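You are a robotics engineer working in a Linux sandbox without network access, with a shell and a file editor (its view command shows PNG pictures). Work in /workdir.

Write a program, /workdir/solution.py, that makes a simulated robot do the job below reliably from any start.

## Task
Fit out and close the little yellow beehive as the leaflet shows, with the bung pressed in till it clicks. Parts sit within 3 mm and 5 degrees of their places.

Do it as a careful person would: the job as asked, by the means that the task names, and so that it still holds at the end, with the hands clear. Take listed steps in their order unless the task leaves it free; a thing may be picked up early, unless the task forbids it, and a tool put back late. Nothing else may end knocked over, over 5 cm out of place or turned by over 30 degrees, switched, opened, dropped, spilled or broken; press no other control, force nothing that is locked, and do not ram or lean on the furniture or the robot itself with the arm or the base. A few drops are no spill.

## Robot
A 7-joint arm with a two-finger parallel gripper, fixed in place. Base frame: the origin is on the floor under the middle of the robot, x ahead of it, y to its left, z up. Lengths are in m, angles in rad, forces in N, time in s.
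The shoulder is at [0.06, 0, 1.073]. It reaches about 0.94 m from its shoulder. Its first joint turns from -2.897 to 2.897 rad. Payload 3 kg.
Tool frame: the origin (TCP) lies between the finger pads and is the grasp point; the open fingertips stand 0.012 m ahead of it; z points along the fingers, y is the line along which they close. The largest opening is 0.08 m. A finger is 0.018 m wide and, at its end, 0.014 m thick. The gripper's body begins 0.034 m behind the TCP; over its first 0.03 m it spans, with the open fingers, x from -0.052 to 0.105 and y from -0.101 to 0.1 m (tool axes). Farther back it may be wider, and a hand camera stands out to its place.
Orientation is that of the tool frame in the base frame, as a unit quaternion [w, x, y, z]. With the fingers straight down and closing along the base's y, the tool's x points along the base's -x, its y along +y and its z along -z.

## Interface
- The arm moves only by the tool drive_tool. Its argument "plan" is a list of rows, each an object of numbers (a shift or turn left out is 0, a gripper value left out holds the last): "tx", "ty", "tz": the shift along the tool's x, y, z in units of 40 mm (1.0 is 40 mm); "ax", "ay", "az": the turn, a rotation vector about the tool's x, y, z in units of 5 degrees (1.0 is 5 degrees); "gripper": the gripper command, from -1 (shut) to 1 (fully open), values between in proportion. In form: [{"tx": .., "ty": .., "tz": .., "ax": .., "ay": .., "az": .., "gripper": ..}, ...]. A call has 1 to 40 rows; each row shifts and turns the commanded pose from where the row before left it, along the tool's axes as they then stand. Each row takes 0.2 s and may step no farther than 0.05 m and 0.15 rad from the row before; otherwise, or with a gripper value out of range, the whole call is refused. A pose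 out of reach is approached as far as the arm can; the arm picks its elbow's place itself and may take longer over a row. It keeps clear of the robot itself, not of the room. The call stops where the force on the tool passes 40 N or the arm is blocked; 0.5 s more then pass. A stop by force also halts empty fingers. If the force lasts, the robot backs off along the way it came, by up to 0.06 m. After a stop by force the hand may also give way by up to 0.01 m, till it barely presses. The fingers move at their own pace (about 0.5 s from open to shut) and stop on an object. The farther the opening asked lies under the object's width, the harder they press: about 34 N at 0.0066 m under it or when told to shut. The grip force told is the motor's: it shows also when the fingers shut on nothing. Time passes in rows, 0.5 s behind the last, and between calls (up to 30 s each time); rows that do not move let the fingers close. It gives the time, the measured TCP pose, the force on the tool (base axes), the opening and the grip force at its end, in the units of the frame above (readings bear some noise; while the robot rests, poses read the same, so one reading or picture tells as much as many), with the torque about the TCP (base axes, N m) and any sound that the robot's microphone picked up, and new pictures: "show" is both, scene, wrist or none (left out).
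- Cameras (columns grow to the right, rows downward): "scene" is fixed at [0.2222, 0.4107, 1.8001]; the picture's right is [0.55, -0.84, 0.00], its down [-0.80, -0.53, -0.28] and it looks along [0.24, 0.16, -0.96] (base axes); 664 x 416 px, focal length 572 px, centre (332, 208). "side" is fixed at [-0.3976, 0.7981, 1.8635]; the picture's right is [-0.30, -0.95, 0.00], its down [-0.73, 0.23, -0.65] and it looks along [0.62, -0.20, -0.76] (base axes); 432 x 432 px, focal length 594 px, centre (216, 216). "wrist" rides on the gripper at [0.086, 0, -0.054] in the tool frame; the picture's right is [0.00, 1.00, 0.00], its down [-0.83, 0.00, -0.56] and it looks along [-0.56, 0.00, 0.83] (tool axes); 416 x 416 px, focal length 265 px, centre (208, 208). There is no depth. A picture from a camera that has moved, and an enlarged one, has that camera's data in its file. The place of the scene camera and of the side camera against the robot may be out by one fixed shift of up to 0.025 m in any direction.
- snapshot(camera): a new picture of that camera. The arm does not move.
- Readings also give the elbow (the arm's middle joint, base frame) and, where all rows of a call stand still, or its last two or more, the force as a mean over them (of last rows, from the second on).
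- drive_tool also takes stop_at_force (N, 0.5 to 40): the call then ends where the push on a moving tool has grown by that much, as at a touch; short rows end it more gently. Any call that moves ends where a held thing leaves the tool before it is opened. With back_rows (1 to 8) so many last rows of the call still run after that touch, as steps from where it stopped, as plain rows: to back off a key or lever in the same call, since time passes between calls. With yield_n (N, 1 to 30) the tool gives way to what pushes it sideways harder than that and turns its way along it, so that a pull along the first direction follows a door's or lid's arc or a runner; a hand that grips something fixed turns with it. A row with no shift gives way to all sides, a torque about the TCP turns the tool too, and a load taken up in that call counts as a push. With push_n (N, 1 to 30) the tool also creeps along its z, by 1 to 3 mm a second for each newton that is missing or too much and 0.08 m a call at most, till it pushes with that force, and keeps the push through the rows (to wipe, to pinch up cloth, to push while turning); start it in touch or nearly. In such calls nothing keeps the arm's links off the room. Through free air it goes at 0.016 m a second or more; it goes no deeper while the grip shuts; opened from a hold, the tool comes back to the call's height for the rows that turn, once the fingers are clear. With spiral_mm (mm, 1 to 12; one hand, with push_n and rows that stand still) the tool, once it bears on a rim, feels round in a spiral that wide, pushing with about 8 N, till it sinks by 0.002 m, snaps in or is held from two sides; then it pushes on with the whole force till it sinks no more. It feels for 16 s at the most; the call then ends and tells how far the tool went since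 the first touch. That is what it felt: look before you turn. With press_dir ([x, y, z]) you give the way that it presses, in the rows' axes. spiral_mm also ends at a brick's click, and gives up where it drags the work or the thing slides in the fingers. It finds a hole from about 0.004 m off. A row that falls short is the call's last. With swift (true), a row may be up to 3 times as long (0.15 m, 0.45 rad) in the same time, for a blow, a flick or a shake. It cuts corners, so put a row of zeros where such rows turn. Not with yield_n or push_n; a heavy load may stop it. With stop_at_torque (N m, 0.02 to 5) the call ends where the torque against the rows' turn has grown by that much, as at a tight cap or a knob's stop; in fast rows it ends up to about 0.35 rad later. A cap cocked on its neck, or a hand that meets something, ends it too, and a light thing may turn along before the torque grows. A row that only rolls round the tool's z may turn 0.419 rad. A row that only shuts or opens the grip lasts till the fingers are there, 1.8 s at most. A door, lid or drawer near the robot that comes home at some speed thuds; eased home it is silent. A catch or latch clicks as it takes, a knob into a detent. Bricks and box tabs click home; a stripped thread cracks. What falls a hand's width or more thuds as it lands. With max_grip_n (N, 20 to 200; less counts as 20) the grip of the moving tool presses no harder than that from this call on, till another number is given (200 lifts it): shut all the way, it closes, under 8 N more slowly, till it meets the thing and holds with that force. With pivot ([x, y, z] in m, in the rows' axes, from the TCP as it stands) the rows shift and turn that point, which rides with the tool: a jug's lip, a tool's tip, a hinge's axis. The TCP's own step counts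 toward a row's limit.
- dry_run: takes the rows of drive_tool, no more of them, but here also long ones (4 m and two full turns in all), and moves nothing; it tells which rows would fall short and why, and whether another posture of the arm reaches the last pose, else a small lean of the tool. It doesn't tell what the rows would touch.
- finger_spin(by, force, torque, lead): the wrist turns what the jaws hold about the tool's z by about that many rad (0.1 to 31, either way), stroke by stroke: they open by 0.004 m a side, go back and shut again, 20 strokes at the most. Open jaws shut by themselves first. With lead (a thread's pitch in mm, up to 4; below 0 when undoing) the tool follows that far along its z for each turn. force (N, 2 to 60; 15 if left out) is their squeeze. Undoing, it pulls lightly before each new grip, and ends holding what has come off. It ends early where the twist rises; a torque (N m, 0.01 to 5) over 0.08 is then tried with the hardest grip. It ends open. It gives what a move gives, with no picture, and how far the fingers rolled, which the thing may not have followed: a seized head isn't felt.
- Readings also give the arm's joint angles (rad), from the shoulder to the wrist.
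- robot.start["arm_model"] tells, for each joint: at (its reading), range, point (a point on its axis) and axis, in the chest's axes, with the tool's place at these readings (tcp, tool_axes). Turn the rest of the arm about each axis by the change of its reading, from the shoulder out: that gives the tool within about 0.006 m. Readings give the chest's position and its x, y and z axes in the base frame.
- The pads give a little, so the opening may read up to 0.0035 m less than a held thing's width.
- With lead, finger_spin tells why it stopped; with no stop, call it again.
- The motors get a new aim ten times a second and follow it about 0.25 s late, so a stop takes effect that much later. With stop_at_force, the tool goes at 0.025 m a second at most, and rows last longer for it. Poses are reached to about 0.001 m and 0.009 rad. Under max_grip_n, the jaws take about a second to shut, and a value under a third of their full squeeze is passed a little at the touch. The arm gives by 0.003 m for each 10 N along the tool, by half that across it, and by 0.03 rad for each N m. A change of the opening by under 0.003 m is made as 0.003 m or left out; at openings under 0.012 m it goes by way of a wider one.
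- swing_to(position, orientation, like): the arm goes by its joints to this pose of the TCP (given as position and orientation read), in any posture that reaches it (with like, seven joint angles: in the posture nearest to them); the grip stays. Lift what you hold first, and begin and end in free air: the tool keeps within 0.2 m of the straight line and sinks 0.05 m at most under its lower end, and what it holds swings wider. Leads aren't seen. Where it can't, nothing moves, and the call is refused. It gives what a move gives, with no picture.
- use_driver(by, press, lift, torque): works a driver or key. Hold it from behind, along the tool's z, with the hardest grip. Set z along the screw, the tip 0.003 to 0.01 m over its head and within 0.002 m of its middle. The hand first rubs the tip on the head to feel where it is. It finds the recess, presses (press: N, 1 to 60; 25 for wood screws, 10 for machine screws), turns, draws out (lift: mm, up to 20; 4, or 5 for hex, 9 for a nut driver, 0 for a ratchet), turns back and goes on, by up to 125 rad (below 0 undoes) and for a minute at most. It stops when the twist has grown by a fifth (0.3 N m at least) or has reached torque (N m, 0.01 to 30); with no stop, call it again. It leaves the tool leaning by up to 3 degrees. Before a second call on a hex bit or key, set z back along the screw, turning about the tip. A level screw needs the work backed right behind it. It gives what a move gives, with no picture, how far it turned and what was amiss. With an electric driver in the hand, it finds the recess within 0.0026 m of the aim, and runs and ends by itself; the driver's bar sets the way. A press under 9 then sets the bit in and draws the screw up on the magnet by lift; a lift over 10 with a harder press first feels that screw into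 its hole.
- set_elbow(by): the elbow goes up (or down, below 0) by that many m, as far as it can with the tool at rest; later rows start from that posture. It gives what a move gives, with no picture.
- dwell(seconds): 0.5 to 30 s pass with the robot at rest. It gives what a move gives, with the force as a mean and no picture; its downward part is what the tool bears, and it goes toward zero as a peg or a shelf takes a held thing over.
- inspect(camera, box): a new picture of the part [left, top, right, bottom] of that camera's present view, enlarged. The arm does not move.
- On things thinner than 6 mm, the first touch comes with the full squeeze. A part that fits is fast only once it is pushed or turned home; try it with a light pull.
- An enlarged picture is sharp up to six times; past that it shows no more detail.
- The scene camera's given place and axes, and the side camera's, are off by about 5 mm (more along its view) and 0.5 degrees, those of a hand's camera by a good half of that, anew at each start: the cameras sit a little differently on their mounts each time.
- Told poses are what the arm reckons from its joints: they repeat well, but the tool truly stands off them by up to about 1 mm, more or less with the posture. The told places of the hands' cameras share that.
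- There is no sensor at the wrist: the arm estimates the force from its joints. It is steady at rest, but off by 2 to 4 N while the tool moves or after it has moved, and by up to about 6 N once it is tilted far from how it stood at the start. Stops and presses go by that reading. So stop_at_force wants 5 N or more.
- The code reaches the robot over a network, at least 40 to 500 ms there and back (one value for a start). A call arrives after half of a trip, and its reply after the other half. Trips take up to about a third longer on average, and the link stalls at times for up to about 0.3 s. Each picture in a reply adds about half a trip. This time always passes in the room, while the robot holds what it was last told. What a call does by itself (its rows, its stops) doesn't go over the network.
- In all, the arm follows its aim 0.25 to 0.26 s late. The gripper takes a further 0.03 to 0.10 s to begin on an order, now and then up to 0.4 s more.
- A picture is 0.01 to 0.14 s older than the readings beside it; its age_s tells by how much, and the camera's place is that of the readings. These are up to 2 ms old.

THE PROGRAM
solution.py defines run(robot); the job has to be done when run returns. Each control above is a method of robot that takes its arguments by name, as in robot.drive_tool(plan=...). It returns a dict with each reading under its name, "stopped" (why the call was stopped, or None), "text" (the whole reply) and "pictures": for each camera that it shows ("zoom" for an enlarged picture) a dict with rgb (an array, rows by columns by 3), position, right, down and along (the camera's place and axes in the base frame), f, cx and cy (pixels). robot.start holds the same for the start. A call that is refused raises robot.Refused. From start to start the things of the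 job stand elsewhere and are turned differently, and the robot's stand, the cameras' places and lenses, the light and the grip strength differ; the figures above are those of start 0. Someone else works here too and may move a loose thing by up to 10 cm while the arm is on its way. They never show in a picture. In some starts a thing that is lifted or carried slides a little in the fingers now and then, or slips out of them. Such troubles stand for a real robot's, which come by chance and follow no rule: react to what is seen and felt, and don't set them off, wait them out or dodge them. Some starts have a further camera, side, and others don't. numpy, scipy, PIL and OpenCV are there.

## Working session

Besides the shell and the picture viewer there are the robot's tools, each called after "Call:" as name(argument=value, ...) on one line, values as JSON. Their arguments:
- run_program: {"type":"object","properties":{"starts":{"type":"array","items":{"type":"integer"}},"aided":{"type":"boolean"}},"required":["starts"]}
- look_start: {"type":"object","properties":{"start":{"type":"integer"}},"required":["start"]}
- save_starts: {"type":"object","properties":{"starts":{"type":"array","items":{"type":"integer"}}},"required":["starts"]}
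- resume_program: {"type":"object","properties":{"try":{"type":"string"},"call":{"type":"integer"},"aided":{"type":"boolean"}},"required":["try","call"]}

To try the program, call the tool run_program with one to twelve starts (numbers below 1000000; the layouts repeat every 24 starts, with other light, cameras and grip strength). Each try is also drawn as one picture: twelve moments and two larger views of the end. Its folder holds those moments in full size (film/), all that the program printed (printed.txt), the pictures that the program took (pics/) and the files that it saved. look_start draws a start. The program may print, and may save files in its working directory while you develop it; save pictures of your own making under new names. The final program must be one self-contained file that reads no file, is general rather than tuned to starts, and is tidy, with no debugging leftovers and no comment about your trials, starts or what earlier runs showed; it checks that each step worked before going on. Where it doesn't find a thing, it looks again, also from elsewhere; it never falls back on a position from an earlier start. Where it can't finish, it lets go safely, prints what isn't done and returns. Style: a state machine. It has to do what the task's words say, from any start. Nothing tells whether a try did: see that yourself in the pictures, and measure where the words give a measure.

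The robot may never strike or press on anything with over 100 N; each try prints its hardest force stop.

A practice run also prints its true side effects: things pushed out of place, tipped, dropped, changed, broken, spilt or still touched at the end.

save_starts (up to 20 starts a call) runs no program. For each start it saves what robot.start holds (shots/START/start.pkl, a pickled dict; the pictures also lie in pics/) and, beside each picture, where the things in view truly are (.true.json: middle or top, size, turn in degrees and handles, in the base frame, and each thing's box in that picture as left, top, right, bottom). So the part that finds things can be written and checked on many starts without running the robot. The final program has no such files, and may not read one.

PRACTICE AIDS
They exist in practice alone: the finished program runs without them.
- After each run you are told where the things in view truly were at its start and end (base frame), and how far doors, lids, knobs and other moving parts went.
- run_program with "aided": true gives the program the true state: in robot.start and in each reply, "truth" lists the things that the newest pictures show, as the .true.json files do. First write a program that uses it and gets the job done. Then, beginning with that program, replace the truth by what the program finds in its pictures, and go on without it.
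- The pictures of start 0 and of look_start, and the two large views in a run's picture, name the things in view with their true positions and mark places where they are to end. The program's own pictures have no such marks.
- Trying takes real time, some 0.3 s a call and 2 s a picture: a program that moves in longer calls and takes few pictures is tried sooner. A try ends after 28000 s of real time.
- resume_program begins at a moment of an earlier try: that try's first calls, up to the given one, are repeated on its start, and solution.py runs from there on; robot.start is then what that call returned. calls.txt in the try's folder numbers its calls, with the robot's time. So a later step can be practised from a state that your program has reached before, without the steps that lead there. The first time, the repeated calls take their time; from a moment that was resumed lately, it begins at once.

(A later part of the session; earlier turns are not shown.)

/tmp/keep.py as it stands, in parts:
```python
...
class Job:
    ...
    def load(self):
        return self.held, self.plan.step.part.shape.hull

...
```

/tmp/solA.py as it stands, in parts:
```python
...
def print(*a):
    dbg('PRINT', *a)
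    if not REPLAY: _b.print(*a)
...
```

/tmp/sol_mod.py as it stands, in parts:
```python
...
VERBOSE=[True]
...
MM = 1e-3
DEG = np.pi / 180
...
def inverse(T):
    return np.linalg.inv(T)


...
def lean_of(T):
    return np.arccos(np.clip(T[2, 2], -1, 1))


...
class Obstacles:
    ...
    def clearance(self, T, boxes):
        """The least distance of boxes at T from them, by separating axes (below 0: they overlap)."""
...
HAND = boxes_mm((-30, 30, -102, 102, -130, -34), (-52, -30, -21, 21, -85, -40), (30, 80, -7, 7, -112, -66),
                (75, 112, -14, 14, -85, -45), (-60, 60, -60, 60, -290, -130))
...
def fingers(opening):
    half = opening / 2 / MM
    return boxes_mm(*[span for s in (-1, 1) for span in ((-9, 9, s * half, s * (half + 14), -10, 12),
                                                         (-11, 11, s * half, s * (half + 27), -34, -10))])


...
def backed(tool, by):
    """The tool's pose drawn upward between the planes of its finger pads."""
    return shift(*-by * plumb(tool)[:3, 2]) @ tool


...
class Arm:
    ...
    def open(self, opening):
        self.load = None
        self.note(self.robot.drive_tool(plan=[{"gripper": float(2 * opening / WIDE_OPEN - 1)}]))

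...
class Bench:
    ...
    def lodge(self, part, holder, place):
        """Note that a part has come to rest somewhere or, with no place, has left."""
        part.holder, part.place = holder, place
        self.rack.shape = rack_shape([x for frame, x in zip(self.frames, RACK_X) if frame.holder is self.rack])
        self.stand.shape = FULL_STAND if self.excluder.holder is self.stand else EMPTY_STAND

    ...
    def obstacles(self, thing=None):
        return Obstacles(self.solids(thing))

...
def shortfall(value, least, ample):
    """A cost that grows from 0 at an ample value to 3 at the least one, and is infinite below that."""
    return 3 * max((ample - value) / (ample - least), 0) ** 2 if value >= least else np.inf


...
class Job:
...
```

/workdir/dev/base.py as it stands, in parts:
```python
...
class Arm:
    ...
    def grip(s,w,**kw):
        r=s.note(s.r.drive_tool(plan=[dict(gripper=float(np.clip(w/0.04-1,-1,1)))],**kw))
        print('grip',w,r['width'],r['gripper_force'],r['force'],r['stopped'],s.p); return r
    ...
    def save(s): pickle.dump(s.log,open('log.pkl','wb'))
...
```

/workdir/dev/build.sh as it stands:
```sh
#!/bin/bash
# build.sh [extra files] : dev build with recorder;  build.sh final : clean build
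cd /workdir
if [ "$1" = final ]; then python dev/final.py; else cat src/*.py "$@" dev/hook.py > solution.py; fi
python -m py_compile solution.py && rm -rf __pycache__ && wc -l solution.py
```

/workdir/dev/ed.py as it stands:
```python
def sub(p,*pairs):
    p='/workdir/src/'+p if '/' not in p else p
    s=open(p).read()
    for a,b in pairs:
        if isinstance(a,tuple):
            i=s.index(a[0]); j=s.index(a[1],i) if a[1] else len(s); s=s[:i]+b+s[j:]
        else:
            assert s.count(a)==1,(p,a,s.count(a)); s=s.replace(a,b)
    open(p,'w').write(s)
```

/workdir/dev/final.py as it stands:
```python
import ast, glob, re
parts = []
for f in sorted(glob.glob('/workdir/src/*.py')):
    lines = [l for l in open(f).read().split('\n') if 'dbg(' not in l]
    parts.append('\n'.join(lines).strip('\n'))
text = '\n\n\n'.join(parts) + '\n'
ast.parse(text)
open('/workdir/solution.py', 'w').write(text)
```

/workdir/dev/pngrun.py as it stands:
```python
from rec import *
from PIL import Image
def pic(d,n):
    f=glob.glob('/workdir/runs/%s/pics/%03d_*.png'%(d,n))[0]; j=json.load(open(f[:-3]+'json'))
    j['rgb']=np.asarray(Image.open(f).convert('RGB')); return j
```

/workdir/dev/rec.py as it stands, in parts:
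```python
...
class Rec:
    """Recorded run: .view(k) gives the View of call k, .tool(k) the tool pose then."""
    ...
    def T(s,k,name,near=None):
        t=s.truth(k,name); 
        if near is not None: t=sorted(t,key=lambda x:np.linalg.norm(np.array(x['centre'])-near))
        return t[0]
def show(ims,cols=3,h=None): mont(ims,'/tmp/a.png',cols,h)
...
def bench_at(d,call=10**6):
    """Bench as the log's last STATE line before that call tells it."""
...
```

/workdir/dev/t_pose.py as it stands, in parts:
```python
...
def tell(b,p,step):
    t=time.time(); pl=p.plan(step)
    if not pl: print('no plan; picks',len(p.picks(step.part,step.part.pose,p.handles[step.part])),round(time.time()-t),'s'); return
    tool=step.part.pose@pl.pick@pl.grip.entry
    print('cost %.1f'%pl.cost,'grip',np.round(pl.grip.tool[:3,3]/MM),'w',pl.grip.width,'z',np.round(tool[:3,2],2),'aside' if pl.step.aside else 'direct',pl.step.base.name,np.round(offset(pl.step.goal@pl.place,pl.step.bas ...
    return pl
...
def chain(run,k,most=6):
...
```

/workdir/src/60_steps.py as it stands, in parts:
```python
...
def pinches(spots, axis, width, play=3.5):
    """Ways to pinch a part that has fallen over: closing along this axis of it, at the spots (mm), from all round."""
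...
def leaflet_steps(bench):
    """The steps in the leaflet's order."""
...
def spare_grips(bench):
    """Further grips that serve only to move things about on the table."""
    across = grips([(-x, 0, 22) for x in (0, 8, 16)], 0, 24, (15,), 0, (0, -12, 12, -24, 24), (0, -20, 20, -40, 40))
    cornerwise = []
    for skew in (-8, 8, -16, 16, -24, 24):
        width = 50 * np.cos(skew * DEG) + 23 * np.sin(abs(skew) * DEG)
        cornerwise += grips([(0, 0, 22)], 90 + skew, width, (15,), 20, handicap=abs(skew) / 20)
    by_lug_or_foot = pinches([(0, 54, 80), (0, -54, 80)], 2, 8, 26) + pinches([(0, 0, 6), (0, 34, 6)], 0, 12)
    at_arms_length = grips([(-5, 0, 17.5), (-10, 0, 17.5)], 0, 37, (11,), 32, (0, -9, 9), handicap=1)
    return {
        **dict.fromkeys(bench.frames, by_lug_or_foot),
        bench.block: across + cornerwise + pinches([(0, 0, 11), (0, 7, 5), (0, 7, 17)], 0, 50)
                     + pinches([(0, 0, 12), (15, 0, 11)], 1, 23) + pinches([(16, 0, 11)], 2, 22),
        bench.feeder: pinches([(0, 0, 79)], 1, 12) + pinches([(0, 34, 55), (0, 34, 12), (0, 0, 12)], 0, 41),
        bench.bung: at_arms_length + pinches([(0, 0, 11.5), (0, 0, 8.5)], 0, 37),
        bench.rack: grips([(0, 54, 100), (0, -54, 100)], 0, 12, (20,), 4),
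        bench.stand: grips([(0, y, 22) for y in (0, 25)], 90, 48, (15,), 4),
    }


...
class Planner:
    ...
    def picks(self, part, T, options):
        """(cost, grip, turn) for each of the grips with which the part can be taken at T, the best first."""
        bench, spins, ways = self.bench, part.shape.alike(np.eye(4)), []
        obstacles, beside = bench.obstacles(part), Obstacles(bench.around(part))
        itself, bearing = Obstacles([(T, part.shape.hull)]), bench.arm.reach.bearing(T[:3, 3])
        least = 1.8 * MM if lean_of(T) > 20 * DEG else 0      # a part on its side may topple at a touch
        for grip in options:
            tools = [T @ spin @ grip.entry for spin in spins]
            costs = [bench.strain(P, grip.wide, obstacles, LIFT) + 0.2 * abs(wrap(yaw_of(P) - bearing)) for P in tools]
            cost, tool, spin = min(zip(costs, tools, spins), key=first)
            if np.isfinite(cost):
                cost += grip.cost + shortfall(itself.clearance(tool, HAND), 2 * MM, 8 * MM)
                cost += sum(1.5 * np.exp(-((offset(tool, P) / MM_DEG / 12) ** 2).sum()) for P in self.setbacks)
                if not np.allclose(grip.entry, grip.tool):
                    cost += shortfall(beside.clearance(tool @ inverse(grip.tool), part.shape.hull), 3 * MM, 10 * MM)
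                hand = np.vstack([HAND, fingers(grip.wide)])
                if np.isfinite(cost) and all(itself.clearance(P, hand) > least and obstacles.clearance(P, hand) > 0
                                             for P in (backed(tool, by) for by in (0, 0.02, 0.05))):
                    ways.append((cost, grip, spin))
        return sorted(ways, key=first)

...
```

```bash
cd /workdir/dev && grep -n "def shortfall" -A5 ../src/*.py | cut -c1-200; cat t_pose.py | cut -c1-240; grep -n "FOUND\|plan \|SLIPPED" ../runs/064_start145/log.txt | cut -c1-200 | sed 's/  */ /g' | tail -8
```

```text
../src/50_bench.py:262:def shortfall(value, least, ample):
../src/50_bench.py-263-    """A cost that grows from 0 at an ample value to 3 at the least one, and is infinite below that."""
../src/50_bench.py-264-    return 3 * max((ample - value) / (ample - least), 0) ** 2 if value >= least else np.inf
../src/50_bench.py-265-
../src/50_bench.py-266-
# t_pose.py RUN CALL : plan for the part in the last FOUND pose before that call
from rec import *
import sys,time
def found(run,call):
    b=bench_at(run,call); txt=Rec(run).txt
    m=[x for x in re.finditer(r'\[(\d+)\] FOUND! \S+ \S+ \[([^\]]*)\]',txt) if int(x[1])<=call][-1]
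    name=[x for x in re.finditer(r'\[(\d+)\] == RECOVER (.*)',txt) if int(x[1])<=call][-1][2]
    T=nudged(b.hive.pose,b.hive.pose,np.array(m[2].split(),float)*MM_DEG)
    steps=leaflet_steps(b); step=[s for s in steps if s.part.name==name][0]
    T=nearest_turn(step.part.shape.alike(T),b.hive.pose)
    b.lodge(step.part,b.table,inverse(b.table.pose)@T)
    return b,Planner(b,steps),step
def tell(b,p,step):
    t=time.time(); pl=p.plan(step)
    if not pl: print('no plan; picks',len(p.picks(step.part,step.part.pose,p.handles[step.part])),round(time.time()-t),'s'); return
    tool=step.part.pose@pl.pick@pl.grip.entry
    print('cost %.1f'%pl.cost,'grip',np.round(pl.grip.tool[:3,3]/MM),'w',pl.grip.width,'z',np.round(tool[:3,2],2),'aside' if pl.step.aside else 'direct',pl.step.base.name,np.round(offset(pl.step.goal@pl.place,pl.step.base.pose)/MM_DEG),'z',
    return pl
if __name__=='__main__':
    for a in sys.argv[1:]:
        run,call=a.split(':'); tell(*found(run,int(call)))
def tshove(b,p,step):
    t=time.time(); s=p.shove(step.part)
    print('shove',s and (np.round(offset(s[0],b.hive.pose)[:3]/MM),np.round(s[0][:3,2],2),np.round((s[1]-s[0])[:3,3]@b.hive.pose[:3,:3]/MM)),round(time.time()-t),'s')
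    if s: step.part.pose=s[2]; tell(b,p,step)
def chain(run,k,most=6):
    b,p,step=found(run,int(k)); print('==',run,k,step.part.name,'lean',round(lean_of(step.part.pose)/DEG))
    for _ in range(most):
        pl=tell(b,p,step)
        if pl and pl.step is step: return
        if pl:
            if pl.step.base is not b.table: return
            b.lodge(step.part,pl.step.base,pl.step.seat); continue
        t=time.time(); s=p.shove(step.part)
        if s: print('shove',np.round((s[1]-s[0])[:3,3]@b.hive.pose[:3,:3]/MM),round(time.time()-t),'s'); step.part.pose=s[2]; continue
        c=p.clearing(step)
        if not c: print('STUCK',round(time.time()-t),'s'); return
        print('clear',c.part.name,np.round(offset(c.goal,c.part.pose)/MM_DEG),round(time.time()-t),'s'); b.lodge(c.part,c.base,c.seat)
155:[175] plan 8.090 [ 6.9 -58. 80. ] tilt -41 entry [0. 0. 0. 0. 0. 0.] drop 0.000 STAGING [ 32. 0. 109. 0. -90. 0.] lean 90.120
198:[193] FOUND! 0.800 0.171 [118.6 28.4 49.7 71. 51.7 81.7] middle [0.3669 0.5231 0.7973] lean 78.559
205:[200] plan 0.388 [-0.4 54. 92.6] tilt 4 entry [ 0. 0. 0. -0. -0. -0.] drop 0.000
230:[237] plan 5.228 [-0. 2.4 92.6] tilt 52 entry [-0. -0. 0. -0. 0. 0.] drop 0.014
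261:[256] FOUND! 0.207 -0.058 [129.1 37.9 50.6 -43.7 78.8 -45.5] middle [0.3499 0.522 0.7921] lean 86.902
286:[263] FOUND! 0.388 -0.101 [-143.2 -91.5 86.4 -121.7 -121.5 -7.6] middle [0.6606 0.3871 0.7836] lean 170.736
311:[270] FOUND! 0.260 -0.097 [-279. -247.4 21.6 -11.5 82.1 -20.3] middle [0.8432 0.4394 0.7658] lean 82.208
335:[278] FOUND! 0.678 -0.013 [ -83.9 247.9 100.1 16.4 -171.4 35.7] middle [0.396 0.2047 0.8002] lean 156.193
```

```bash
cd /workdir/dev && cat > /tmp/z.py <<'EOF'
from t_pose import *
VERBOSE[0]=False
chain('064_start145',175,2)
EOF
echo "--- hard rule"; PYTHONPATH=.:$PYTHONPATH timeout 200 python /tmp/z.py | cut -c1-200
cat > /tmp/e.py <<'EOF'
from ed import sub
sub('60_steps.py',
("""        least = 1.8 * MM if lean_of(T) > 20 * DEG else 0      # a part on its side may topple at a touch
""","""        ample = (3 if lean_of(T) > 20 * DEG else 0.01) * MM      # a part on its side may topple at a touch
"""),
(("                hand = np.vstack([HAND, fingers(grip.wide)])\n","        return sorted(ways"),
"""                hand, way = np.vstack([HAND, fingers(grip.wide)]), [backed(tool, by) for by in (0, 0.02, 0.05)]
                cost += shortfall(min(itself.clearance(P, hand) for P in way), 0, ample)
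                if np.isfinite(cost) and all(obstacles.clearance(P, hand) > 0 for P in way):
                    ways.append((cost, grip, spin))
"""),
("""        bench.feeder: pinches([(0, 0, 79)], 1, 12) + pinches([(0, 34, 55), (0, 34, 12), (0, 0, 12)], 0, 41),
""","""        bench.feeder: pinches([(0, 0, 79), (0, 0, 82), (10, 0, 81)], 1, 12)
                      + pinches([(0, 34, 55), (0, 34, 12), (0, 0, 12)], 0, 41),
"""))
EOF
PYTHONPATH=.:$PYTHONPATH python /tmp/e.py; echo "--- soft rule"; PYTHONPATH=.:$PYTHONPATH timeout 200 python /tmp/z.py | cut -c1-200
cat > /tmp/x.py <<'EOF'
from t_pose import *
VERBOSE[0]=False
b=bench_at('067_start170',90); T=pickle.load(open('/tmp/f194.pkl','rb'))
b.lodge(b.feeder,b.table,inverse(b.table.pose)@T)
st=leaflet_steps(b); p=Planner(b,st); step=st[1]
for _ in range(3):
    pl=tell(b,p,step)
    if not pl or pl.step is step: break
    b.lodge(step.part,pl.step.base,pl.step.seat)
EOF
PYTHONPATH=.:$PYTHONPATH timeout 200 python /tmp/x.py | cut -c1-220
```

```text
--- hard rule
== 064_start145 175 comb frame 1 lean 86
no plan; picks 29 1 s
shove [-14.  27.   0.] 3 s
no plan; picks 12 1 s
shove [27. 14. -0.] 3 s
--- soft rule
== 064_start145 175 comb frame 1 lean 86
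cost 9.8 grip [-8. 56. 80.] w 0.008 z [-0.28 -0.75 -0.6 ] aside hive body [  32.    0.  109. -127.    0.  127.] z [-0.22 -0.22 -0.95] 1 s
cost 4.6 grip [18.  0. 83.] w 0.012 z [-0.08  0.46 -0.88] aside table [  86. -125.    3.   -0.   -7.    0.] z [-0.67  0.67 -0.33] 0 s
cost 0.3 grip [-1.  0. 82.] w 0.012 z [-0.1   0.1  -0.99] direct hive body [ 73.   0.  10.   0.   0. 180.] z [-0.1   0.1  -0.99] 0 s
```

```bash
cd /workdir/dev && cat > /tmp/x.py <<'EOF'
from rec import *
s=Rec('067_start170').log[0][2]; T=pickle.load(open('/tmp/f194.pkl','rb'))
open('/tmp/res.py','w').write('''
_init=Job.__init__; _survey=Job.survey
def _init2(self,robot):
    s=dict(robot.dwell(seconds=0.5)); s['pictures']=robot.snapshot(camera='wrist')['pictures']; s['arm_model']=%r
    robot.start=s; robot.log[0]=('start',{},s); _init(self,robot)
    st=self.todo.pop(0); self.bench.lodge(st.part,st.base,st.seat); self.todo[:]=self.todo[:1]
def _survey2(self):
    self.bench.feeder.pose=np.array(%r); return _survey(self)
Job.__init__=_init2; Job.survey=_survey2
'''%({k:np.asarray(v).tolist() for k,v in s['arm_model'].items()},T.tolist()))
EOF
PYTHONPATH=.:$PYTHONPATH python /tmp/x.py && ./build.sh /tmp/res.py
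```

```text
2514 solution.py
```

Call:
resume_program(try="068_start194", call=121)

```text
start 194: the program ran to its end; ended at 598 s after 136 calls; force stops 0; side effects: none; picture: runs/069_start194/film.png
truly, at the start (base frame, m): comb frame middle [0.656, 0.487, 0.797], turned -47.0 degrees; comb frame middle [0.688, 0.453, 0.797], turned -47.0 degrees; comb frame middle [0.72, 0.419, 0.797], turned -47.0 degrees; comb frame middle [0.752, 0.384, 0.797], turned -47.0 degrees; queen excluder middle [0.545, 0.382, 0.789], turned -50.0 degrees; bee feeder middle [0.596, 0.326, 0.784], turned -46.0 degrees; entrance block middle [0.597, 0.224, 0.751], turned 74.0 degrees; crown board middle [0.338, 0.772, 0.75], turned -49.0 degrees; hive roof middle [0.207, 0.678, 0.768], turned -47.0 degrees; feed hole bung middle [0.649, 0.289, 0.749], turned 29.0 degrees
truly, at the end (base frame, m): comb frame middle [0.656, 0.487, 0.797], turned -47.0 degrees; comb frame middle [0.688, 0.453, 0.797], turned -47.0 degrees; comb frame middle [0.72, 0.419, 0.797], turned -47.0 degrees; comb frame middle [0.753, 0.384, 0.797], turned -47.0 degrees; queen excluder middle [0.523, 0.529, 0.794], turned -45.0 degrees; bee feeder middle [0.543, 0.51, 0.794], turned 135.0 degrees; entrance block middle [0.597, 0.224, 0.751], turned 74.0 degrees; crown board middle [0.338, 0.772, 0.75], turned -49.0 degrees; hive roof middle [0.207, 0.678, 0.768], turned -47.0 degrees; feed hole bung middle [0.648, 0.285, 0.749], turned 30.0 degrees; mating hive body middle [0.479, 0.549, 0.79], turned -45.0 degrees; frame holder middle [0.704, 0.436, 0.79], turned -47.0 degrees; excluder holder middle [0.546, 0.38, 0.751], turned -50.0 degrees; beehive leaflet middle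 [0.66, 0.731, 0.873], turned -45.0 degrees
```

```bash
cd /workdir && rm -rf src_bak11 && cp -r src src_bak11 && (cd dev && timeout 300 python t_mix.py 5 6 | cut -c1-150); dev/build.sh final && python dev/unused.py; awk 'length>120' solution.py | wc -l; grep -c "dbg" solution.py; cp solution.py dev/final_v3.py; diff dev/final_v2.py solution.py | grep '^>'
```

```text
16 19 22 far 0.84 ['clear frame holder', 'bloc> 2.5'] 33
19 11 515 far 0.68 ['bloc 7.7'] 70
2430 solution.py
0
0
>         bench.feeder: pinches([(0, 0, 79), (0, 0, 82), (10, 0, 81)], 1, 12)
>                       + pinches([(0, 34, 55), (0, 34, 12), (0, 0, 12)], 0, 41),
>         ample = (3 if lean_of(T) > 20 * DEG else 0.01) * MM      # a part on its side may topple at a touch
>                 hand, way = np.vstack([HAND, fingers(grip.wide)]), [backed(tool, by) for by in (0, 0.02, 0.05)]
>                 cost += shortfall(min(itself.clearance(P, hand) for P in way), 0, ample)
>                 if np.isfinite(cost) and all(obstacles.clearance(P, hand) > 0 for P in way):
```

Call:
run_program(starts=[199,200,201,202,203,204,205,206,207,208,209,210])

```text
start 199: the program ran to its end; ended at 860 s after 486 calls; force stops 0; side effects: none; picture: runs/070_start199/film.png
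truly, at the start (base frame, m): comb frame middle [0.654, 0.325, 0.797], turned -43.0 degrees; comb frame middle [0.688, 0.293, 0.797], turned -43.0 degrees; comb frame middle [0.722, 0.261, 0.797], turned -43.0 degrees; comb frame middle [0.757, 0.23, 0.797], turned -43.0 degrees; queen excluder middle [0.542, 0.239, 0.789], turned -43.0 degrees; bee feeder middle [0.61, 0.196, 0.784], turned -41.0 degrees; entrance block middle [0.552, 0.111, 0.751], turned 61.0 degrees; crown board middle [0.35, 0.654, 0.75], turned -45.0 degrees; hive roof middle [0.212, 0.559, 0.768], turned -49.0 degrees; feed hole bung middle [0.657, 0.065, 0.749], turned -128.0 degrees; mating hive body middle [0.479, 0.408, 0.79], turned -45.0 degrees; excluder holder middle [0.544, 0.237, 0.751], turned -43.0 degrees; frame holder middle [0.705, 0.277, 0.79], turned -43.0 degrees; beehive leaflet middle [0.66, 0.59, 0.873], turned -45.0 degrees
truly, at the end (base frame, m): comb frame middle [0.434, 0.478, 0.797], turned -45.0 degrees; comb frame middle [0.459, 0.454, 0.797], turned -45.0 degrees; comb frame middle [0.483, 0.429, 0.797], turned -45.0 degrees; comb frame middle [0.506, 0.405, 0.797], turned -45.0 degrees; queen excluder middle [0.524, 0.389, 0.794], turned -45.0 degrees; bee feeder middle [0.543, 0.369, 0.794], turned -45.0 degrees; entrance block middle [0.419, 0.391, 0.761], turned 134.0 degrees; crown board middle [0.491, 0.422, 0.85], turned -45.0 degrees; hive roof middle [0.491, 0.422, 0.858], turned -45.0 degrees; feed hole bung middle [0.491, 0.422, 0.849], turned -128.0 degrees; mating hive body middle [0.478, 0.408, 0.79], turned -45.0 degrees; excluder holder middle [0.544, 0.237, 0.751], turned -43.0 degrees; beehive leaflet middle [0.66, 0.59, 0.873], turned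 -45.0 degrees; frame holder middle [0.705, 0.277, 0.79], turned -43.0 degrees

start 200: the program ran to its end; ended at 1024 s after 522 calls; force stops 0; side effects: none; picture: runs/070_start200/film.png
truly, at the start (base frame, m): comb frame middle [0.664, 0.488, 0.797], turned -45.0 degrees; comb frame middle [0.698, 0.455, 0.797], turned -45.0 degrees; comb frame middle [0.731, 0.422, 0.797], turned -45.0 degrees; comb frame middle [0.764, 0.388, 0.797], turned -45.0 degrees; queen excluder middle [0.556, 0.394, 0.789], turned -53.0 degrees; bee feeder middle [0.822, 0.345, 0.784], turned -18.0 degrees; entrance block middle [0.629, 0.342, 0.751], turned 35.0 degrees; crown board middle [0.35, 0.795, 0.75], turned -45.0 degrees; hive roof middle [0.214, 0.711, 0.768], turned -49.0 degrees; feed hole bung middle [0.567, 0.271, 0.749], turned -107.0 degrees; excluder holder middle [0.557, 0.393, 0.751], turned -53.0 degrees; mating hive body middle [0.479, 0.549, 0.79], turned -45.0 degrees; frame holder middle [0.714, 0.438, 0.79], turned -45.0 degrees
truly, at the end (base frame, m): comb frame middle [0.435, 0.62, 0.797], turned -45.0 degrees; comb frame middle [0.458, 0.596, 0.797], turned -45.0 degrees; comb frame middle [0.482, 0.572, 0.797], turned -45.0 degrees; comb frame middle [0.506, 0.548, 0.797], turned -45.0 degrees; queen excluder middle [0.522, 0.53, 0.794], turned -45.0 degrees; bee feeder middle [0.542, 0.512, 0.794], turned -45.0 degrees; entrance block middle [0.418, 0.533, 0.761], turned 135.0 degrees; crown board middle [0.491, 0.563, 0.85], turned -45.0 degrees; hive roof middle [0.492, 0.563, 0.858], turned -45.0 degrees; feed hole bung middle [0.491, 0.563, 0.849], turned -107.0 degrees; mating hive body middle [0.478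, 0.55, 0.79], turned -45.0 degrees; excluder holder middle [0.557, 0.393, 0.751], turned -53.0 degrees; beehive leaflet middle [0.66, 0.731, 0.873], turned -45.0 degrees; frame holder middle [0.714, 0.438, 0.79], turned -45.0 degrees

start 201: the program ran to its end; ended at 1561 s after 643 calls; force stops 1, the hardest at 40 N; side effects: none; picture: runs/070_start201/film.png
truly, at the start (base frame, m): comb frame middle [0.735, 0.276, 0.797], turned -45.0 degrees; comb frame middle [0.768, 0.243, 0.797], turned -45.0 degrees; comb frame middle [0.802, 0.21, 0.797], turned -45.0 degrees; comb frame middle [0.835, 0.176, 0.797], turned -45.0 degrees; queen excluder middle [0.636, 0.174, 0.789], turned -42.0 degrees; bee feeder middle [0.446, 0.247, 0.784], turned 40.0 degrees; entrance block middle [0.737, 0.138, 0.751], turned 142.0 degrees; crown board middle [0.421, 0.583, 0.75], turned -45.0 degrees; hive roof middle [0.304, 0.448, 0.768], turned -47.0 degrees; feed hole bung middle [0.74, -0.028, 0.749], turned 87.0 degrees; mating hive body middle [0.549, 0.337, 0.79], turned -45.0 degrees
truly, at the end (base frame, m): comb frame middle [0.504, 0.408, 0.797], turned -45.0 degrees; comb frame middle [0.529, 0.384, 0.797], turned -45.0 degrees; comb frame middle [0.553, 0.359, 0.797], turned -45.0 degrees; comb frame middle [0.577, 0.336, 0.797], turned -45.0 degrees; queen excluder middle [0.593, 0.318, 0.794], turned -45.0 degrees; bee feeder middle [0.613, 0.3, 0.794], turned -45.0 degrees; entrance block middle [0.489, 0.321, 0.761], turned 135.0 degrees; crown board middle [0.561, 0.351, 0.85], turned -45.0 degrees; hive roof middle [0.561, 0.352, 0.858], turned -45.0 degrees; feed hole bung middle [0.561, 0.351, 0.849], turned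 87.0 degrees; mating hive body middle [0.549, 0.338, 0.79], turned -45.0 degrees; beehive leaflet middle [0.731, 0.519, 0.873], turned -45.0 degrees; excluder holder middle [0.64, 0.17, 0.751], turned -42.0 degrees; frame holder middle [0.785, 0.226, 0.79], turned -45.0 degrees

start 202: the program ran to its end; ended at 1022 s after 529 calls; force stops 1, the hardest at 40 N; side effects: none; picture: runs/070_start202/film.png
truly, at the start (base frame, m): comb frame middle [0.346, 0.5, 0.797], turned 135.0 degrees; comb frame middle [0.313, 0.533, 0.797], turned 135.0 degrees; comb frame middle [0.28, 0.567, 0.797], turned 135.0 degrees; comb frame middle [0.247, 0.6, 0.797], turned 135.0 degrees; queen excluder middle [0.453, 0.602, 0.789], turned 134.0 degrees; bee feeder middle [0.593, 0.595, 0.784], turned -138.0 degrees; entrance block middle [0.367, 0.635, 0.751], turned -153.0 degrees; crown board middle [0.674, 0.072, 0.75], turned -93.0 degrees; hive roof middle [0.787, 0.296, 0.768], turned 130.0 degrees; feed hole bung middle [0.403, 0.736, 0.749], turned -108.0 degrees; beehive leaflet middle [0.298, 0.297, 0.873], turned 136.0 degrees; mating hive body middle [0.511, 0.441, 0.79], turned 135.0 degrees; frame holder middle [0.296, 0.55, 0.79], turned 135.0 degrees
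truly, at the end (base frame, m): comb frame middle [0.555, 0.37, 0.797], turned 135.0 degrees; comb frame middle [0.531, 0.395, 0.797], turned 135.0 degrees; comb frame middle [0.507, 0.42, 0.797], turned 135.0 degrees; comb frame middle [0.483, 0.443, 0.797], turned 135.0 degrees; queen excluder middle [0.466, 0.461, 0.794], turned 135.0 degrees; bee feeder middle [0.446, 0.479, 0.794], turned 135.0 degrees; entrance block middle [0.571, 0.457, 0.761], turned 135.0 degrees; crown board middle [0.499, 0.429, 0.85], turned -45.0 degrees; hive roof middle [0.5, 0.427, 0.858], turned 135.0 degrees; feed hole bung middle [0.499, 0.429, 0.849], turned -123.0 degrees; beehive leaflet middle [0.298, 0.297, 0.873], turned 136.0 degrees; mating hive body middle [0.511, 0.441, 0.79], turned 135.0 degrees; frame holder middle [0.296, 0.55, 0.79], turned 135.0 degrees; excluder holder middle [0.452, 0.603, 0.751], turned 134.0 degrees

start 203: the program ran to its end; ended at 960 s after 473 calls; force stops 0; side effects: none; picture: runs/070_start203/film.png
truly, at the start (base frame, m): comb frame middle [0.645, 0.497, 0.797], turned -50.0 degrees; comb frame middle [0.674, 0.461, 0.797], turned -50.0 degrees; comb frame middle [0.704, 0.425, 0.797], turned -50.0 degrees; comb frame middle [0.734, 0.389, 0.797], turned -50.0 degrees; queen excluder middle [0.52, 0.356, 0.789], turned -28.0 degrees; bee feeder middle [0.588, 0.29, 0.784], turned 152.0 degrees; entrance block middle [0.692, 0.265, 0.751], turned 70.0 degrees; crown board middle [0.331, 0.801, 0.75], turned -46.0 degrees; hive roof middle [0.218, 0.693, 0.768], turned -45.0 degrees; feed hole bung middle [0.791, 0.342, 0.749], turned 57.0 degrees; excluder holder middle [0.521, 0.355, 0.751],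 turned -28.0 degrees
truly, at the end (base frame, m): comb frame middle [0.435, 0.62, 0.797], turned -45.0 degrees; comb frame middle [0.458, 0.596, 0.797], turned -45.0 degrees; comb frame middle [0.483, 0.571, 0.797], turned -45.0 degrees; comb frame middle [0.507, 0.547, 0.797], turned -45.0 degrees; queen excluder middle [0.524, 0.529, 0.794], turned -45.0 degrees; bee feeder middle [0.543, 0.51, 0.794], turned 135.0 degrees; entrance block middle [0.418, 0.532, 0.761], turned -45.0 degrees; crown board middle [0.492, 0.563, 0.85], turned -45.0 degrees; hive roof middle [0.491, 0.563, 0.858], turned -45.0 degrees; feed hole bung middle [0.492, 0.563, 0.849], turned 57.0 degrees; mating hive body middle [0.478, 0.55, 0.79], turned -45.0 degrees; excluder holder middle [0.521, 0.355, 0.751], turned -28.0 degrees; beehive leaflet middle [0.66, 0.731, 0.873], turned -45.0 degrees; frame holder middle [0.69, 0.443, 0.79], turned -51.0 degrees

start 204: the program ran to its end; ended at 1182 s after 588 calls; force stops 0; side effects: none; picture: runs/070_start204/film.png
truly, at the start (base frame, m): comb frame middle [0.67, 0.48, 0.797], turned -50.0 degrees; comb frame middle [0.701, 0.445, 0.797], turned -50.0 degrees; comb frame middle [0.731, 0.409, 0.797], turned -50.0 degrees; comb frame middle [0.762, 0.373, 0.797], turned -50.0 degrees; queen excluder middle [0.544, 0.384, 0.789], turned -58.0 degrees; bee feeder middle [0.629, 0.239, 0.784], turned 93.0 degrees; entrance block middle [0.41, 0.421, 0.751], turned 106.0 degrees; crown board middle [0.362, 0.764, 0.75], turned -45.0 degrees; hive roof middle [0.204, 0.708, 0.768], turned -46.0 degrees; feed hole bung middle [0.764, 0.282, 0.749], turned 17.0 degrees; mating hive body middle [0.479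, 0.549, 0.79], turned -45.0 degrees; excluder holder middle [0.545, 0.382, 0.751], turned -58.0 degrees
truly, at the end (base frame, m): comb frame middle [0.435, 0.618, 0.797], turned -45.0 degrees; comb frame middle [0.458, 0.594, 0.797], turned -46.0 degrees; comb frame middle [0.483, 0.57, 0.797], turned -45.0 degrees; comb frame middle [0.506, 0.545, 0.797], turned -46.0 degrees; queen excluder middle [0.523, 0.528, 0.794], turned 135.0 degrees; bee feeder middle [0.542, 0.509, 0.794], turned 135.0 degrees; entrance block middle [0.418, 0.531, 0.761], turned 134.0 degrees; crown board middle [0.49, 0.562, 0.85], turned -46.0 degrees; hive roof middle [0.491, 0.562, 0.858], turned -46.0 degrees; feed hole bung middle [0.49, 0.562, 0.849], turned 16.0 degrees; mating hive body middle [0.478, 0.549, 0.79], turned -46.0 degrees; excluder holder middle [0.545, 0.382, 0.751], turned -58.0 degrees; beehive leaflet middle [0.66, 0.731, 0.873], turned -45.0 degrees; frame holder middle [0.716, 0.426, 0.79], turned -49.0 degrees

start 205: the program ran to its end; ended at 2694 s after 981 calls; force stops 0; side effects: none; picture: runs/070_start205/film.png
truly, at the start (base frame, m): comb frame middle [0.56, 0.504, 0.797], turned -50.0 degrees; comb frame middle [0.59, 0.468, 0.797], turned -50.0 degrees; comb frame middle [0.62, 0.432, 0.797], turned -50.0 degrees; comb frame middle [0.65, 0.396, 0.797], turned -50.0 degrees; queen excluder middle [0.453, 0.395, 0.789], turned -51.0 degrees; bee feeder middle [0.53, 0.31, 0.784], turned -54.0 degrees; entrance block middle [0.596, 0.247, 0.751], turned 61.0 degrees; crown board middle [0.232, 0.827, 0.75], turned -45.0 degrees; hive roof middle [0.082, 0.744, 0.768], turned 138.0 degrees; feed hole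 bung middle [0.706, 0.349, 0.749], turned -173.0 degrees; excluder holder middle [0.454, 0.393, 0.751], turned -51.0 degrees; mating hive body middle [0.373, 0.585, 0.79], turned -45.0 degrees
truly, at the end (base frame, m): comb frame middle [0.328, 0.654, 0.797], turned -45.0 degrees; comb frame middle [0.353, 0.631, 0.797], turned -45.0 degrees; comb frame middle [0.376, 0.606, 0.797], turned -45.0 degrees; comb frame middle [0.401, 0.583, 0.797], turned -45.0 degrees; queen excluder middle [0.418, 0.564, 0.794], turned -45.0 degrees; bee feeder middle [0.437, 0.545, 0.794], turned -45.0 degrees; entrance block middle [0.312, 0.568, 0.761], turned -45.0 degrees; crown board middle [0.386, 0.598, 0.85], turned -45.0 degrees; hive roof middle [0.386, 0.598, 0.858], turned 136.0 degrees; feed hole bung middle [0.386, 0.598, 0.849], turned -173.0 degrees; mating hive body middle [0.373, 0.585, 0.79], turned -45.0 degrees; excluder holder middle [0.455, 0.392, 0.751], turned -51.0 degrees; beehive leaflet middle [0.554, 0.766, 0.873], turned -45.0 degrees; frame holder middle [0.605, 0.45, 0.79], turned -50.0 degrees

start 206: the program ran to its end; ended at 1060 s after 569 calls; force stops 1, the hardest at 40 N; side effects: none; picture: runs/070_start206/film.png
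truly, at the start (base frame, m): comb frame middle [0.277, 0.566, 0.797], turned 136.0 degrees; comb frame middle [0.243, 0.599, 0.797], turned 136.0 degrees; comb frame middle [0.209, 0.631, 0.797], turned 136.0 degrees; comb frame middle [0.175, 0.664, 0.797], turned 136.0 degrees; queen excluder middle [0.363, 0.688, 0.789], turned 123.0 degrees; bee feeder middle [0.295, 0.783, 0.784], turned 6.0 degrees; entrance block middle [0.082, 0.547, 0.751], turned 168.0 degrees; crown board middle [0.552, 0.17, 0.75], turned -134.0 degrees; hive roof middle [0.705, 0.339, 0.768], turned 142.0 degrees; feed hole bung middle [0.18, 0.766, 0.749], turned -132.0 degrees; beehive leaflet middle [0.259, 0.33, 0.873], turned 135.0 degrees; mating hive body middle [0.44, 0.511, 0.79], turned 135.0 degrees
truly, at the end (base frame, m): comb frame middle [0.484, 0.441, 0.797], turned 135.0 degrees; comb frame middle [0.461, 0.466, 0.797], turned 135.0 degrees; comb frame middle [0.436, 0.489, 0.797], turned 135.0 degrees; comb frame middle [0.413, 0.514, 0.797], turned 135.0 degrees; queen excluder middle [0.396, 0.531, 0.794], turned 135.0 degrees; bee feeder middle [0.376, 0.55, 0.794], turned -45.0 degrees; entrance block middle [0.501, 0.528, 0.761], turned -45.0 degrees; crown board middle [0.428, 0.497, 0.85], turned -44.0 degrees; hive roof middle [0.427, 0.498, 0.858], turned 136.0 degrees; feed hole bung middle [0.428, 0.497, 0.849], turned -133.0 degrees; mating hive body middle [0.441, 0.511, 0.79], turned 135.0 degrees; excluder holder middle [0.362, 0.689, 0.751], turned 123.0 degrees; beehive leaflet middle [0.259, 0.33, 0.873], turned 135.0 degrees; frame holder middle [0.226, 0.615, 0.79], turned 136.0 degrees

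start 207: the program ran to its end; ended at 985 s after 475 calls; force stops 0; side effects: none; picture: runs/070_start207/film.png
truly, at the start (base frame, m): comb frame middle [0.624, 0.445, 0.797], turned -44.0 degrees; comb frame middle [0.658, 0.413, 0.797], turned -44.0 degrees; comb frame middle [0.692, 0.38, 0.797], turned -44.0 degrees; comb frame middle [0.726, 0.348, 0.797], turned -44.0 degrees; queen excluder middle [0.506, 0.35, 0.789], turned -34.0 degrees; bee feeder middle [0.606, 0.265, 0.784], turned -26.0 degrees; entrance block middle [0.39, 0.392, 0.751], turned 141.0 degrees; crown board middle [0.299, 0.763, 0.75], turned -45.0 degrees; hive roof middle [0.173, 0.665, 0.768], turned -50.0 degrees; feed hole bung middle [0.789, 0.302, 0.749], turned -175.0 degrees; excluder holder middle [0.508, 0.349, 0.751], turned -34.0 degrees
truly, at the end (base frame, m): comb frame middle [0.399, 0.584, 0.797], turned -45.0 degrees; comb frame middle [0.423, 0.56, 0.797], turned -45.0 degrees; comb frame middle [0.447, 0.536, 0.797], turned -45.0 degrees; comb frame middle [0.472, 0.512, 0.797], turned -45.0 degrees; queen excluder middle [0.489, 0.495, 0.794], turned -45.0 degrees; bee feeder middle [0.507, 0.477, 0.794], turned -45.0 degrees; entrance block middle [0.384, 0.497, 0.761], turned 135.0 degrees; crown board middle [0.456, 0.528, 0.85], turned -45.0 degrees; hive roof middle [0.456, 0.528, 0.858], turned -45.0 degrees; feed hole bung middle [0.456, 0.528, 0.849], turned -175.0 degrees; mating hive body middle [0.443, 0.514, 0.79], turned -45.0 degrees; beehive leaflet middle [0.611, 0.711, 0.873], turned -45.0 degrees; frame holder middle [0.675, 0.396, 0.79], turned -44.0 degrees; excluder holder middle [0.509, 0.348, 0.751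], turned -34.0 degrees

start 208: the program ran to its end; ended at 1043 s after 504 calls; force stops 0; side effects: none; picture: runs/070_start208/film.png
truly, at the start (base frame, m): comb frame middle [0.465, 0.532, 0.797], turned -48.0 degrees; comb frame middle [0.496, 0.497, 0.797], turned -48.0 degrees; comb frame middle [0.528, 0.462, 0.797], turned -48.0 degrees; comb frame middle [0.559, 0.427, 0.797], turned -48.0 degrees; queen excluder middle [0.37, 0.393, 0.789], turned -51.0 degrees; bee feeder middle [0.468, 0.32, 0.784], turned -48.0 degrees; entrance block middle [0.575, 0.339, 0.751], turned -94.0 degrees; crown board middle [0.172, 0.811, 0.75], turned -49.0 degrees; hive roof middle [0.044, 0.715, 0.768], turned -44.0 degrees; feed hole bung middle [0.204, 0.478, 0.749], turned 110.0 degrees; excluder holder middle [0.371, 0.391, 0.751], turned -51.0 degrees; mating hive body middle [0.302, 0.585, 0.79], turned -45.0 degrees
truly, at the end (base frame, m): comb frame middle [0.257, 0.655, 0.797], turned -45.0 degrees; comb frame middle [0.282, 0.631, 0.797], turned -45.0 degrees; comb frame middle [0.306, 0.607, 0.797], turned -45.0 degrees; comb frame middle [0.33, 0.583, 0.797], turned -45.0 degrees; queen excluder middle [0.346, 0.565, 0.794], turned -45.0 degrees; bee feeder middle [0.365, 0.547, 0.794], turned -45.0 degrees; entrance block middle [0.242, 0.568, 0.761], turned 135.0 degrees; crown board middle [0.315, 0.598, 0.85], turned -45.0 degrees; hive roof middle [0.315, 0.599, 0.858], turned -45.0 degrees; feed hole bung middle [0.315, 0.598, 0.849], turned 110.0 degrees; mating hive body middle [0.302, 0.585, 0.79], turned -45.0 degrees; beehive leaflet middle [0.477, 0.777, 0.873], turned -46.0 degrees; frame holder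 middle [0.512, 0.479, 0.79], turned -48.0 degrees; excluder holder middle [0.371, 0.391, 0.751], turned -51.0 degrees

start 209: the program ran to its end; ended at 1411 s after 722 calls; force stops 0; side effects: none; picture: runs/070_start209/film.png
truly, at the start (base frame, m): comb frame middle [0.558, 0.453, 0.797], turned -45.0 degrees; comb frame middle [0.592, 0.42, 0.797], turned -45.0 degrees; comb frame middle [0.625, 0.386, 0.797], turned -45.0 degrees; comb frame middle [0.658, 0.353, 0.797], turned -45.0 degrees; queen excluder middle [0.411, 0.315, 0.789], turned -49.0 degrees; bee feeder middle [0.549, 0.277, 0.784], turned 64.0 degrees; entrance block middle [0.482, 0.222, 0.751], turned -140.0 degrees; crown board middle [0.244, 0.76, 0.75], turned -45.0 degrees; hive roof middle [0.074, 0.696, 0.768], turned -52.0 degrees; feed hole bung middle [0.695, 0.464, 0.749], turned -12.0 degrees
truly, at the end (base frame, m): comb frame middle [0.328, 0.584, 0.797], turned -45.0 degrees; comb frame middle [0.352, 0.56, 0.797], turned -45.0 degrees; comb frame middle [0.376, 0.536, 0.797], turned -45.0 degrees; comb frame middle [0.4, 0.511, 0.797], turned -45.0 degrees; queen excluder middle [0.417, 0.495, 0.794], turned -45.0 degrees; bee feeder middle [0.437, 0.476, 0.794], turned 135.0 degrees; entrance block middle [0.313, 0.497, 0.761], turned -45.0 degrees; crown board middle [0.386, 0.527, 0.85], turned -45.0 degrees; hive roof middle [0.386, 0.527, 0.858], turned -45.0 degrees; feed hole bung middle [0.386, 0.527, 0.849], turned -13.0 degrees; mating hive body middle [0.372, 0.514, 0.79], turned -45.0 degrees; excluder holder middle [0.412, 0.314, 0.751], turned -49.0 degrees; beehive leaflet middle [0.554, 0.695, 0.873], turned -45.0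 degrees; frame holder middle [0.608, 0.403, 0.79], turned -45.0 degrees

start 210: the program ran to its end; ended at 1316 s after 579 calls; force stops 0; side effects: none; picture: runs/070_start210/film.png
truly, at the start (base frame, m): comb frame middle [0.273, 0.57, 0.797], turned 136.0 degrees; comb frame middle [0.239, 0.602, 0.797], turned 136.0 degrees; comb frame middle [0.205, 0.635, 0.797], turned 136.0 degrees; comb frame middle [0.171, 0.667, 0.797], turned 136.0 degrees; queen excluder middle [0.376, 0.695, 0.789], turned 122.0 degrees; bee feeder middle [0.242, 0.778, 0.784], turned 19.0 degrees; entrance block middle [0.135, 0.731, 0.751], turned -57.0 degrees; crown board middle [0.576, 0.135, 0.75], turned 135.0 degrees; hive roof middle [0.705, 0.344, 0.768], turned 136.0 degrees; feed hole bung middle [0.358, 0.813, 0.749], turned -103.0 degrees; beehive leaflet middle [0.247, 0.335, 0.873], turned 135.0 degrees; mating hive body middle [0.44, 0.511, 0.79], turned 135.0 degrees; grooved post middle [0.773, 0.048, 0.81], turned -135.0 degrees
truly, at the end (base frame, m): comb frame middle [0.485, 0.441, 0.797], turned 135.0 degrees; comb frame middle [0.462, 0.466, 0.797], turned 135.0 degrees; comb frame middle [0.437, 0.489, 0.797], turned 135.0 degrees; comb frame middle [0.412, 0.513, 0.797], turned 135.0 degrees; queen excluder middle [0.395, 0.53, 0.794], turned 135.0 degrees; bee feeder middle [0.376, 0.55, 0.794], turned -45.0 degrees; entrance block middle [0.501, 0.528, 0.761], turned 135.0 degrees; crown board middle [0.428, 0.498, 0.85], turned 135.0 degrees; hive roof middle [0.428, 0.498, 0.858], turned 135.0 degrees; feed hole bung middle [0.428, 0.498, 0.849], turned -120.0 degrees; mating hive body middle [0.441, 0.511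, 0.79], turned 135.0 degrees; excluder holder middle [0.376, 0.694, 0.751], turned 122.0 degrees; beehive leaflet middle [0.247, 0.335, 0.873], turned 135.0 degrees; frame holder middle [0.222, 0.619, 0.79], turned 136.0 degrees
```

```bash
cd /workdir && cat > /tmp/m.py <<'EOF'
import numpy as np,re,glob
D={199:"434 478 459 454 483 429 506 405 524 389 543 369 419 391 491 422 491 422 491 422 478 408 -45",
200:"435 620 458 596 482 572 506 548 522 530 542 512 418 533 491 563 492 563 491 563 478 550 -45",
201:"504 408 529 384 553 359 577 336 593 318 613 300 489 321 561 351 561 352 561 351 549 338 -45",
202:"555 370 531 395 507 420 483 443 466 461 446 479 571 457 499 429 500 427 499 429 511 441 135",
203:"435 620 458 596 483 571 507 547 524 529 543 510 418 532 492 563 491 563 492 563 478 550 -45",
204:"435 618 458 594 483 570 506 545 523 528 542 509 418 531 490 562 491 562 490 562 478 549 -46",
205:"328 654 353 631 376 606 401 583 418 564 437 545 312 568 386 598 386 598 386 598 373 585 -45",
206:"484 441 461 466 436 489 413 514 396 531 376 550 501 528 428 497 427 498 428 497 441 511 135",
207:"399 584 423 560 447 536 472 512 489 495 507 477 384 497 456 528 456 528 456 528 443 514 -45",
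208:"257 655 282 631 306 607 330 583 346 565 365 547 242 568 315 598 315 599 315 598 302 585 -45",
209:"328 584 352 560 376 536 400 511 417 495 437 476 313 497 386 527 386 527 386 527 372 514 -45",
210:"485 441 462 466 437 489 412 513 395 530 376 550 501 528 428 498 428 498 428 498 441 511 135"}
S=np.array([(-80,0),(-46,0),(-12,0),(22,0),(46,0),(73,0),(-30,-73),(0,0),(0,0),(0,0)])
def hunts(d):
    c=[l.split() for l in open(d+'/calls.txt')]; t=[float(x[1]) for x in c]; n=[x[3] for x in c]
    k=[i for i in range(35,len(c)-1) if n[i]=='snapshot' and n[i-1]=='drive_tool' and n[i+1]!='inspect' and t[i-1]-t[i-2]<2.6 and (t[i-2]-t[i-3]>2.6 or n[i-2]=='set_elbow')]
    return [round(t[a]) for a,b in zip(k,k[1:]) if b-a<=5]
for k,v in D.items():
    v=np.array(v.split(),float); a=np.radians(v[-1]); R=np.array([[np.cos(a),-np.sin(a)],[np.sin(a),np.cos(a)]]); P=v[:-1].reshape(-1,2)
    print(k,'worst mm',np.linalg.norm((P[:-1]-P[-1])@R-[0,18]-S,axis=1).max().round(1),'searches at',hunts('runs/070_start%d'%k),repr(open('runs/070_start%d/printed.txt'%k).read()[:80]))
print('check',[(len(hunts(d)),open(d+'/log.txt').read().count('== RECOVER')) for d in sorted(glob.glob('runs/067_*'))])
EOF
python /tmp/m.py; cmp solution.py dev/final_v3.py && cmp solution.py runs/070_start210/solution.py && echo same; python -c "
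from PIL import Image
Image.open('runs/070_start205/film.png').resize((1024,800)).save('/tmp/a.png')"
```

```text
199 worst mm 1.3 searches at [] ''
200 worst mm 1.3 searches at [] ''
201 worst mm 1.5 searches at [810, 1407] ''
202 worst mm 2.1 searches at [] ''
203 worst mm 1.4 searches at [] ''
204 worst mm 1.4 searches at [147] ''
205 worst mm 1.3 searches at [236, 365, 962, 1106, 1240, 1381, 1522, 1660, 1800, 1943, 2080, 2220, 2357] ''
206 worst mm 1.3 searches at [267] ''
207 worst mm 1.9 searches at [] ''
208 worst mm 1.6 searches at [253] ''
209 worst mm 1.3 searches at [227, 271, 898] ''
210 worst mm 1.2 searches at [1073] ''
check [(0, 0), (0, 0), (0, 0), (0, 1), (0, 0), (1, 1), (0, 0), (1, 1), (3, 3), (0, 0), (1, 0), (1, 1)]
same
```

View /tmp/a.png

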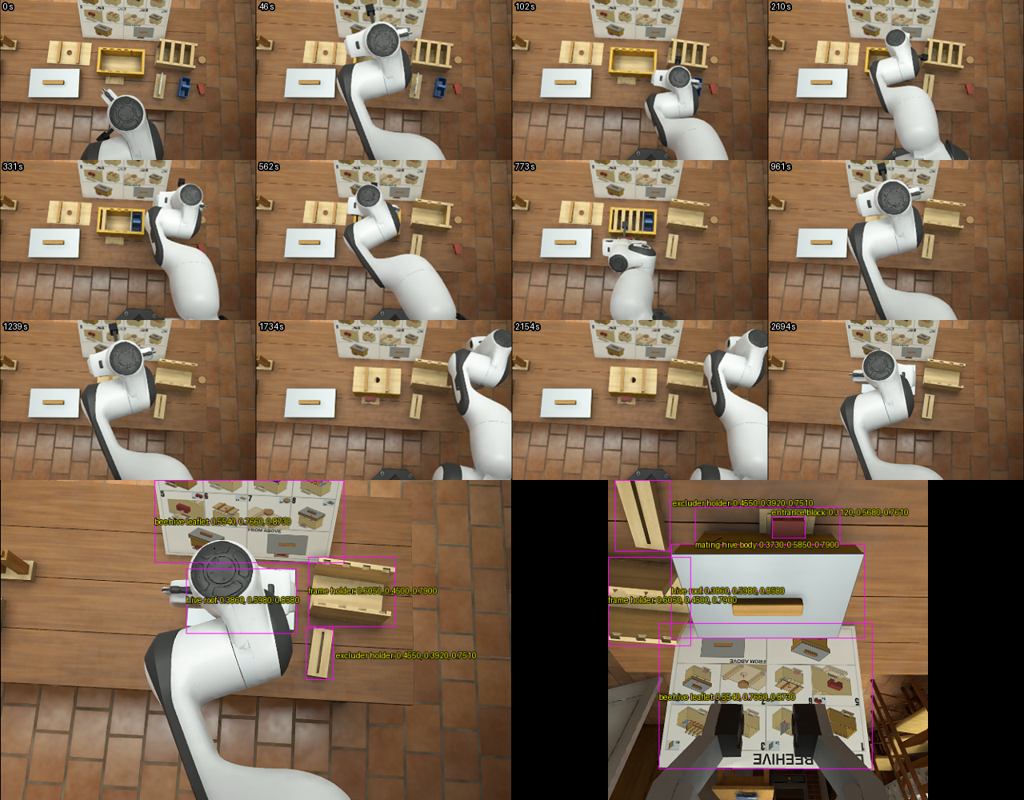

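```bash
cd /workdir && awk '$2>1085 && $2<1245 {printf "%s:%s:%s ", $1,$2,substr($4,1,4)}' runs/070_start205/calls.txt; echo; cd dev; cat > /tmp/x.py <<'EOF'
from pngrun import *
d='070_start205'; c=[l.split() for l in open('/workdir/runs/%s/calls.txt'%d)]
P=[x for x in c if x[3] in('snapshot','inspect')]; F=sorted(glob.glob('/workdir/runs/%s/pics/*.png'%d),key=lambda f:int(f.split('/')[-1].split('_')[0])); F=[f for f in F if '/000_' not in f]
print(len(P),len(F))
sel=[(x,f) for x,f in zip(P,F) if 1100<float(x[1])<1240]
print([(x[0],f.split('/')[-1][:-4]) for x,f in sel])
show([cv2.resize(np.asarray(Image.open(f).convert('RGB')),(230,230)) for x,f in sel],5)
EOF
PYTHONPATH=.:$PYTHONPATH python /tmp/x.py
```

```text
483:1087.0:driv 484:1087.3:insp 485:1091.8:driv 486:1096.8:driv 487:1097.1:snap 488:1098.4:driv 489:1104.5:driv 490:1105.7:driv 491:1106.0:snap 492:1113.8:driv 493:1114.8:driv 494:1115.1:snap 495:1128.4:driv 496:1128.7:insp 497:1134.1:driv 498:1134.4:insp 499:1139.8:driv 500:1140.1:insp 501:1174.1:driv 502:1174.4:snap 503:1175.8:driv 504:1176.1:insp 505:1182.3:driv 506:1182.6:insp 507:1187.1:driv 508:1191.7:driv 509:1192.0:snap 510:1193.5:driv 511:1194.5:driv 512:1200.5:driv 513:1200.8:snap 514:1207.1:driv 515:1207.4:snap 516:1213.1:driv 517:1213.4:snap 518:1214.8:driv 519:1215.1:insp 520:1221.3:driv 521:1221.6:insp 522:1226.0:driv 523:1231.1:driv 524:1231.4:snap 525:1232.7:driv 526:1238.9:driv 527:1240.1:driv 528:1240.4:snap 
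288 288
[('491', '546_wrist'), ('494', '549_wrist'), ('496', '551_zoom'), ('498', '553_zoom'), ('500', '555_zoom'), ('502', '558_wrist'), ('504', '560_zoom'), ('506', '562_zoom'), ('509', '565_wrist'), ('513', '569_wrist'), ('515', '571_wrist'), ('517', '573_wrist'), ('519', '575_zoom'), ('521', '577_zoom'), ('524', '580_wrist')]
```

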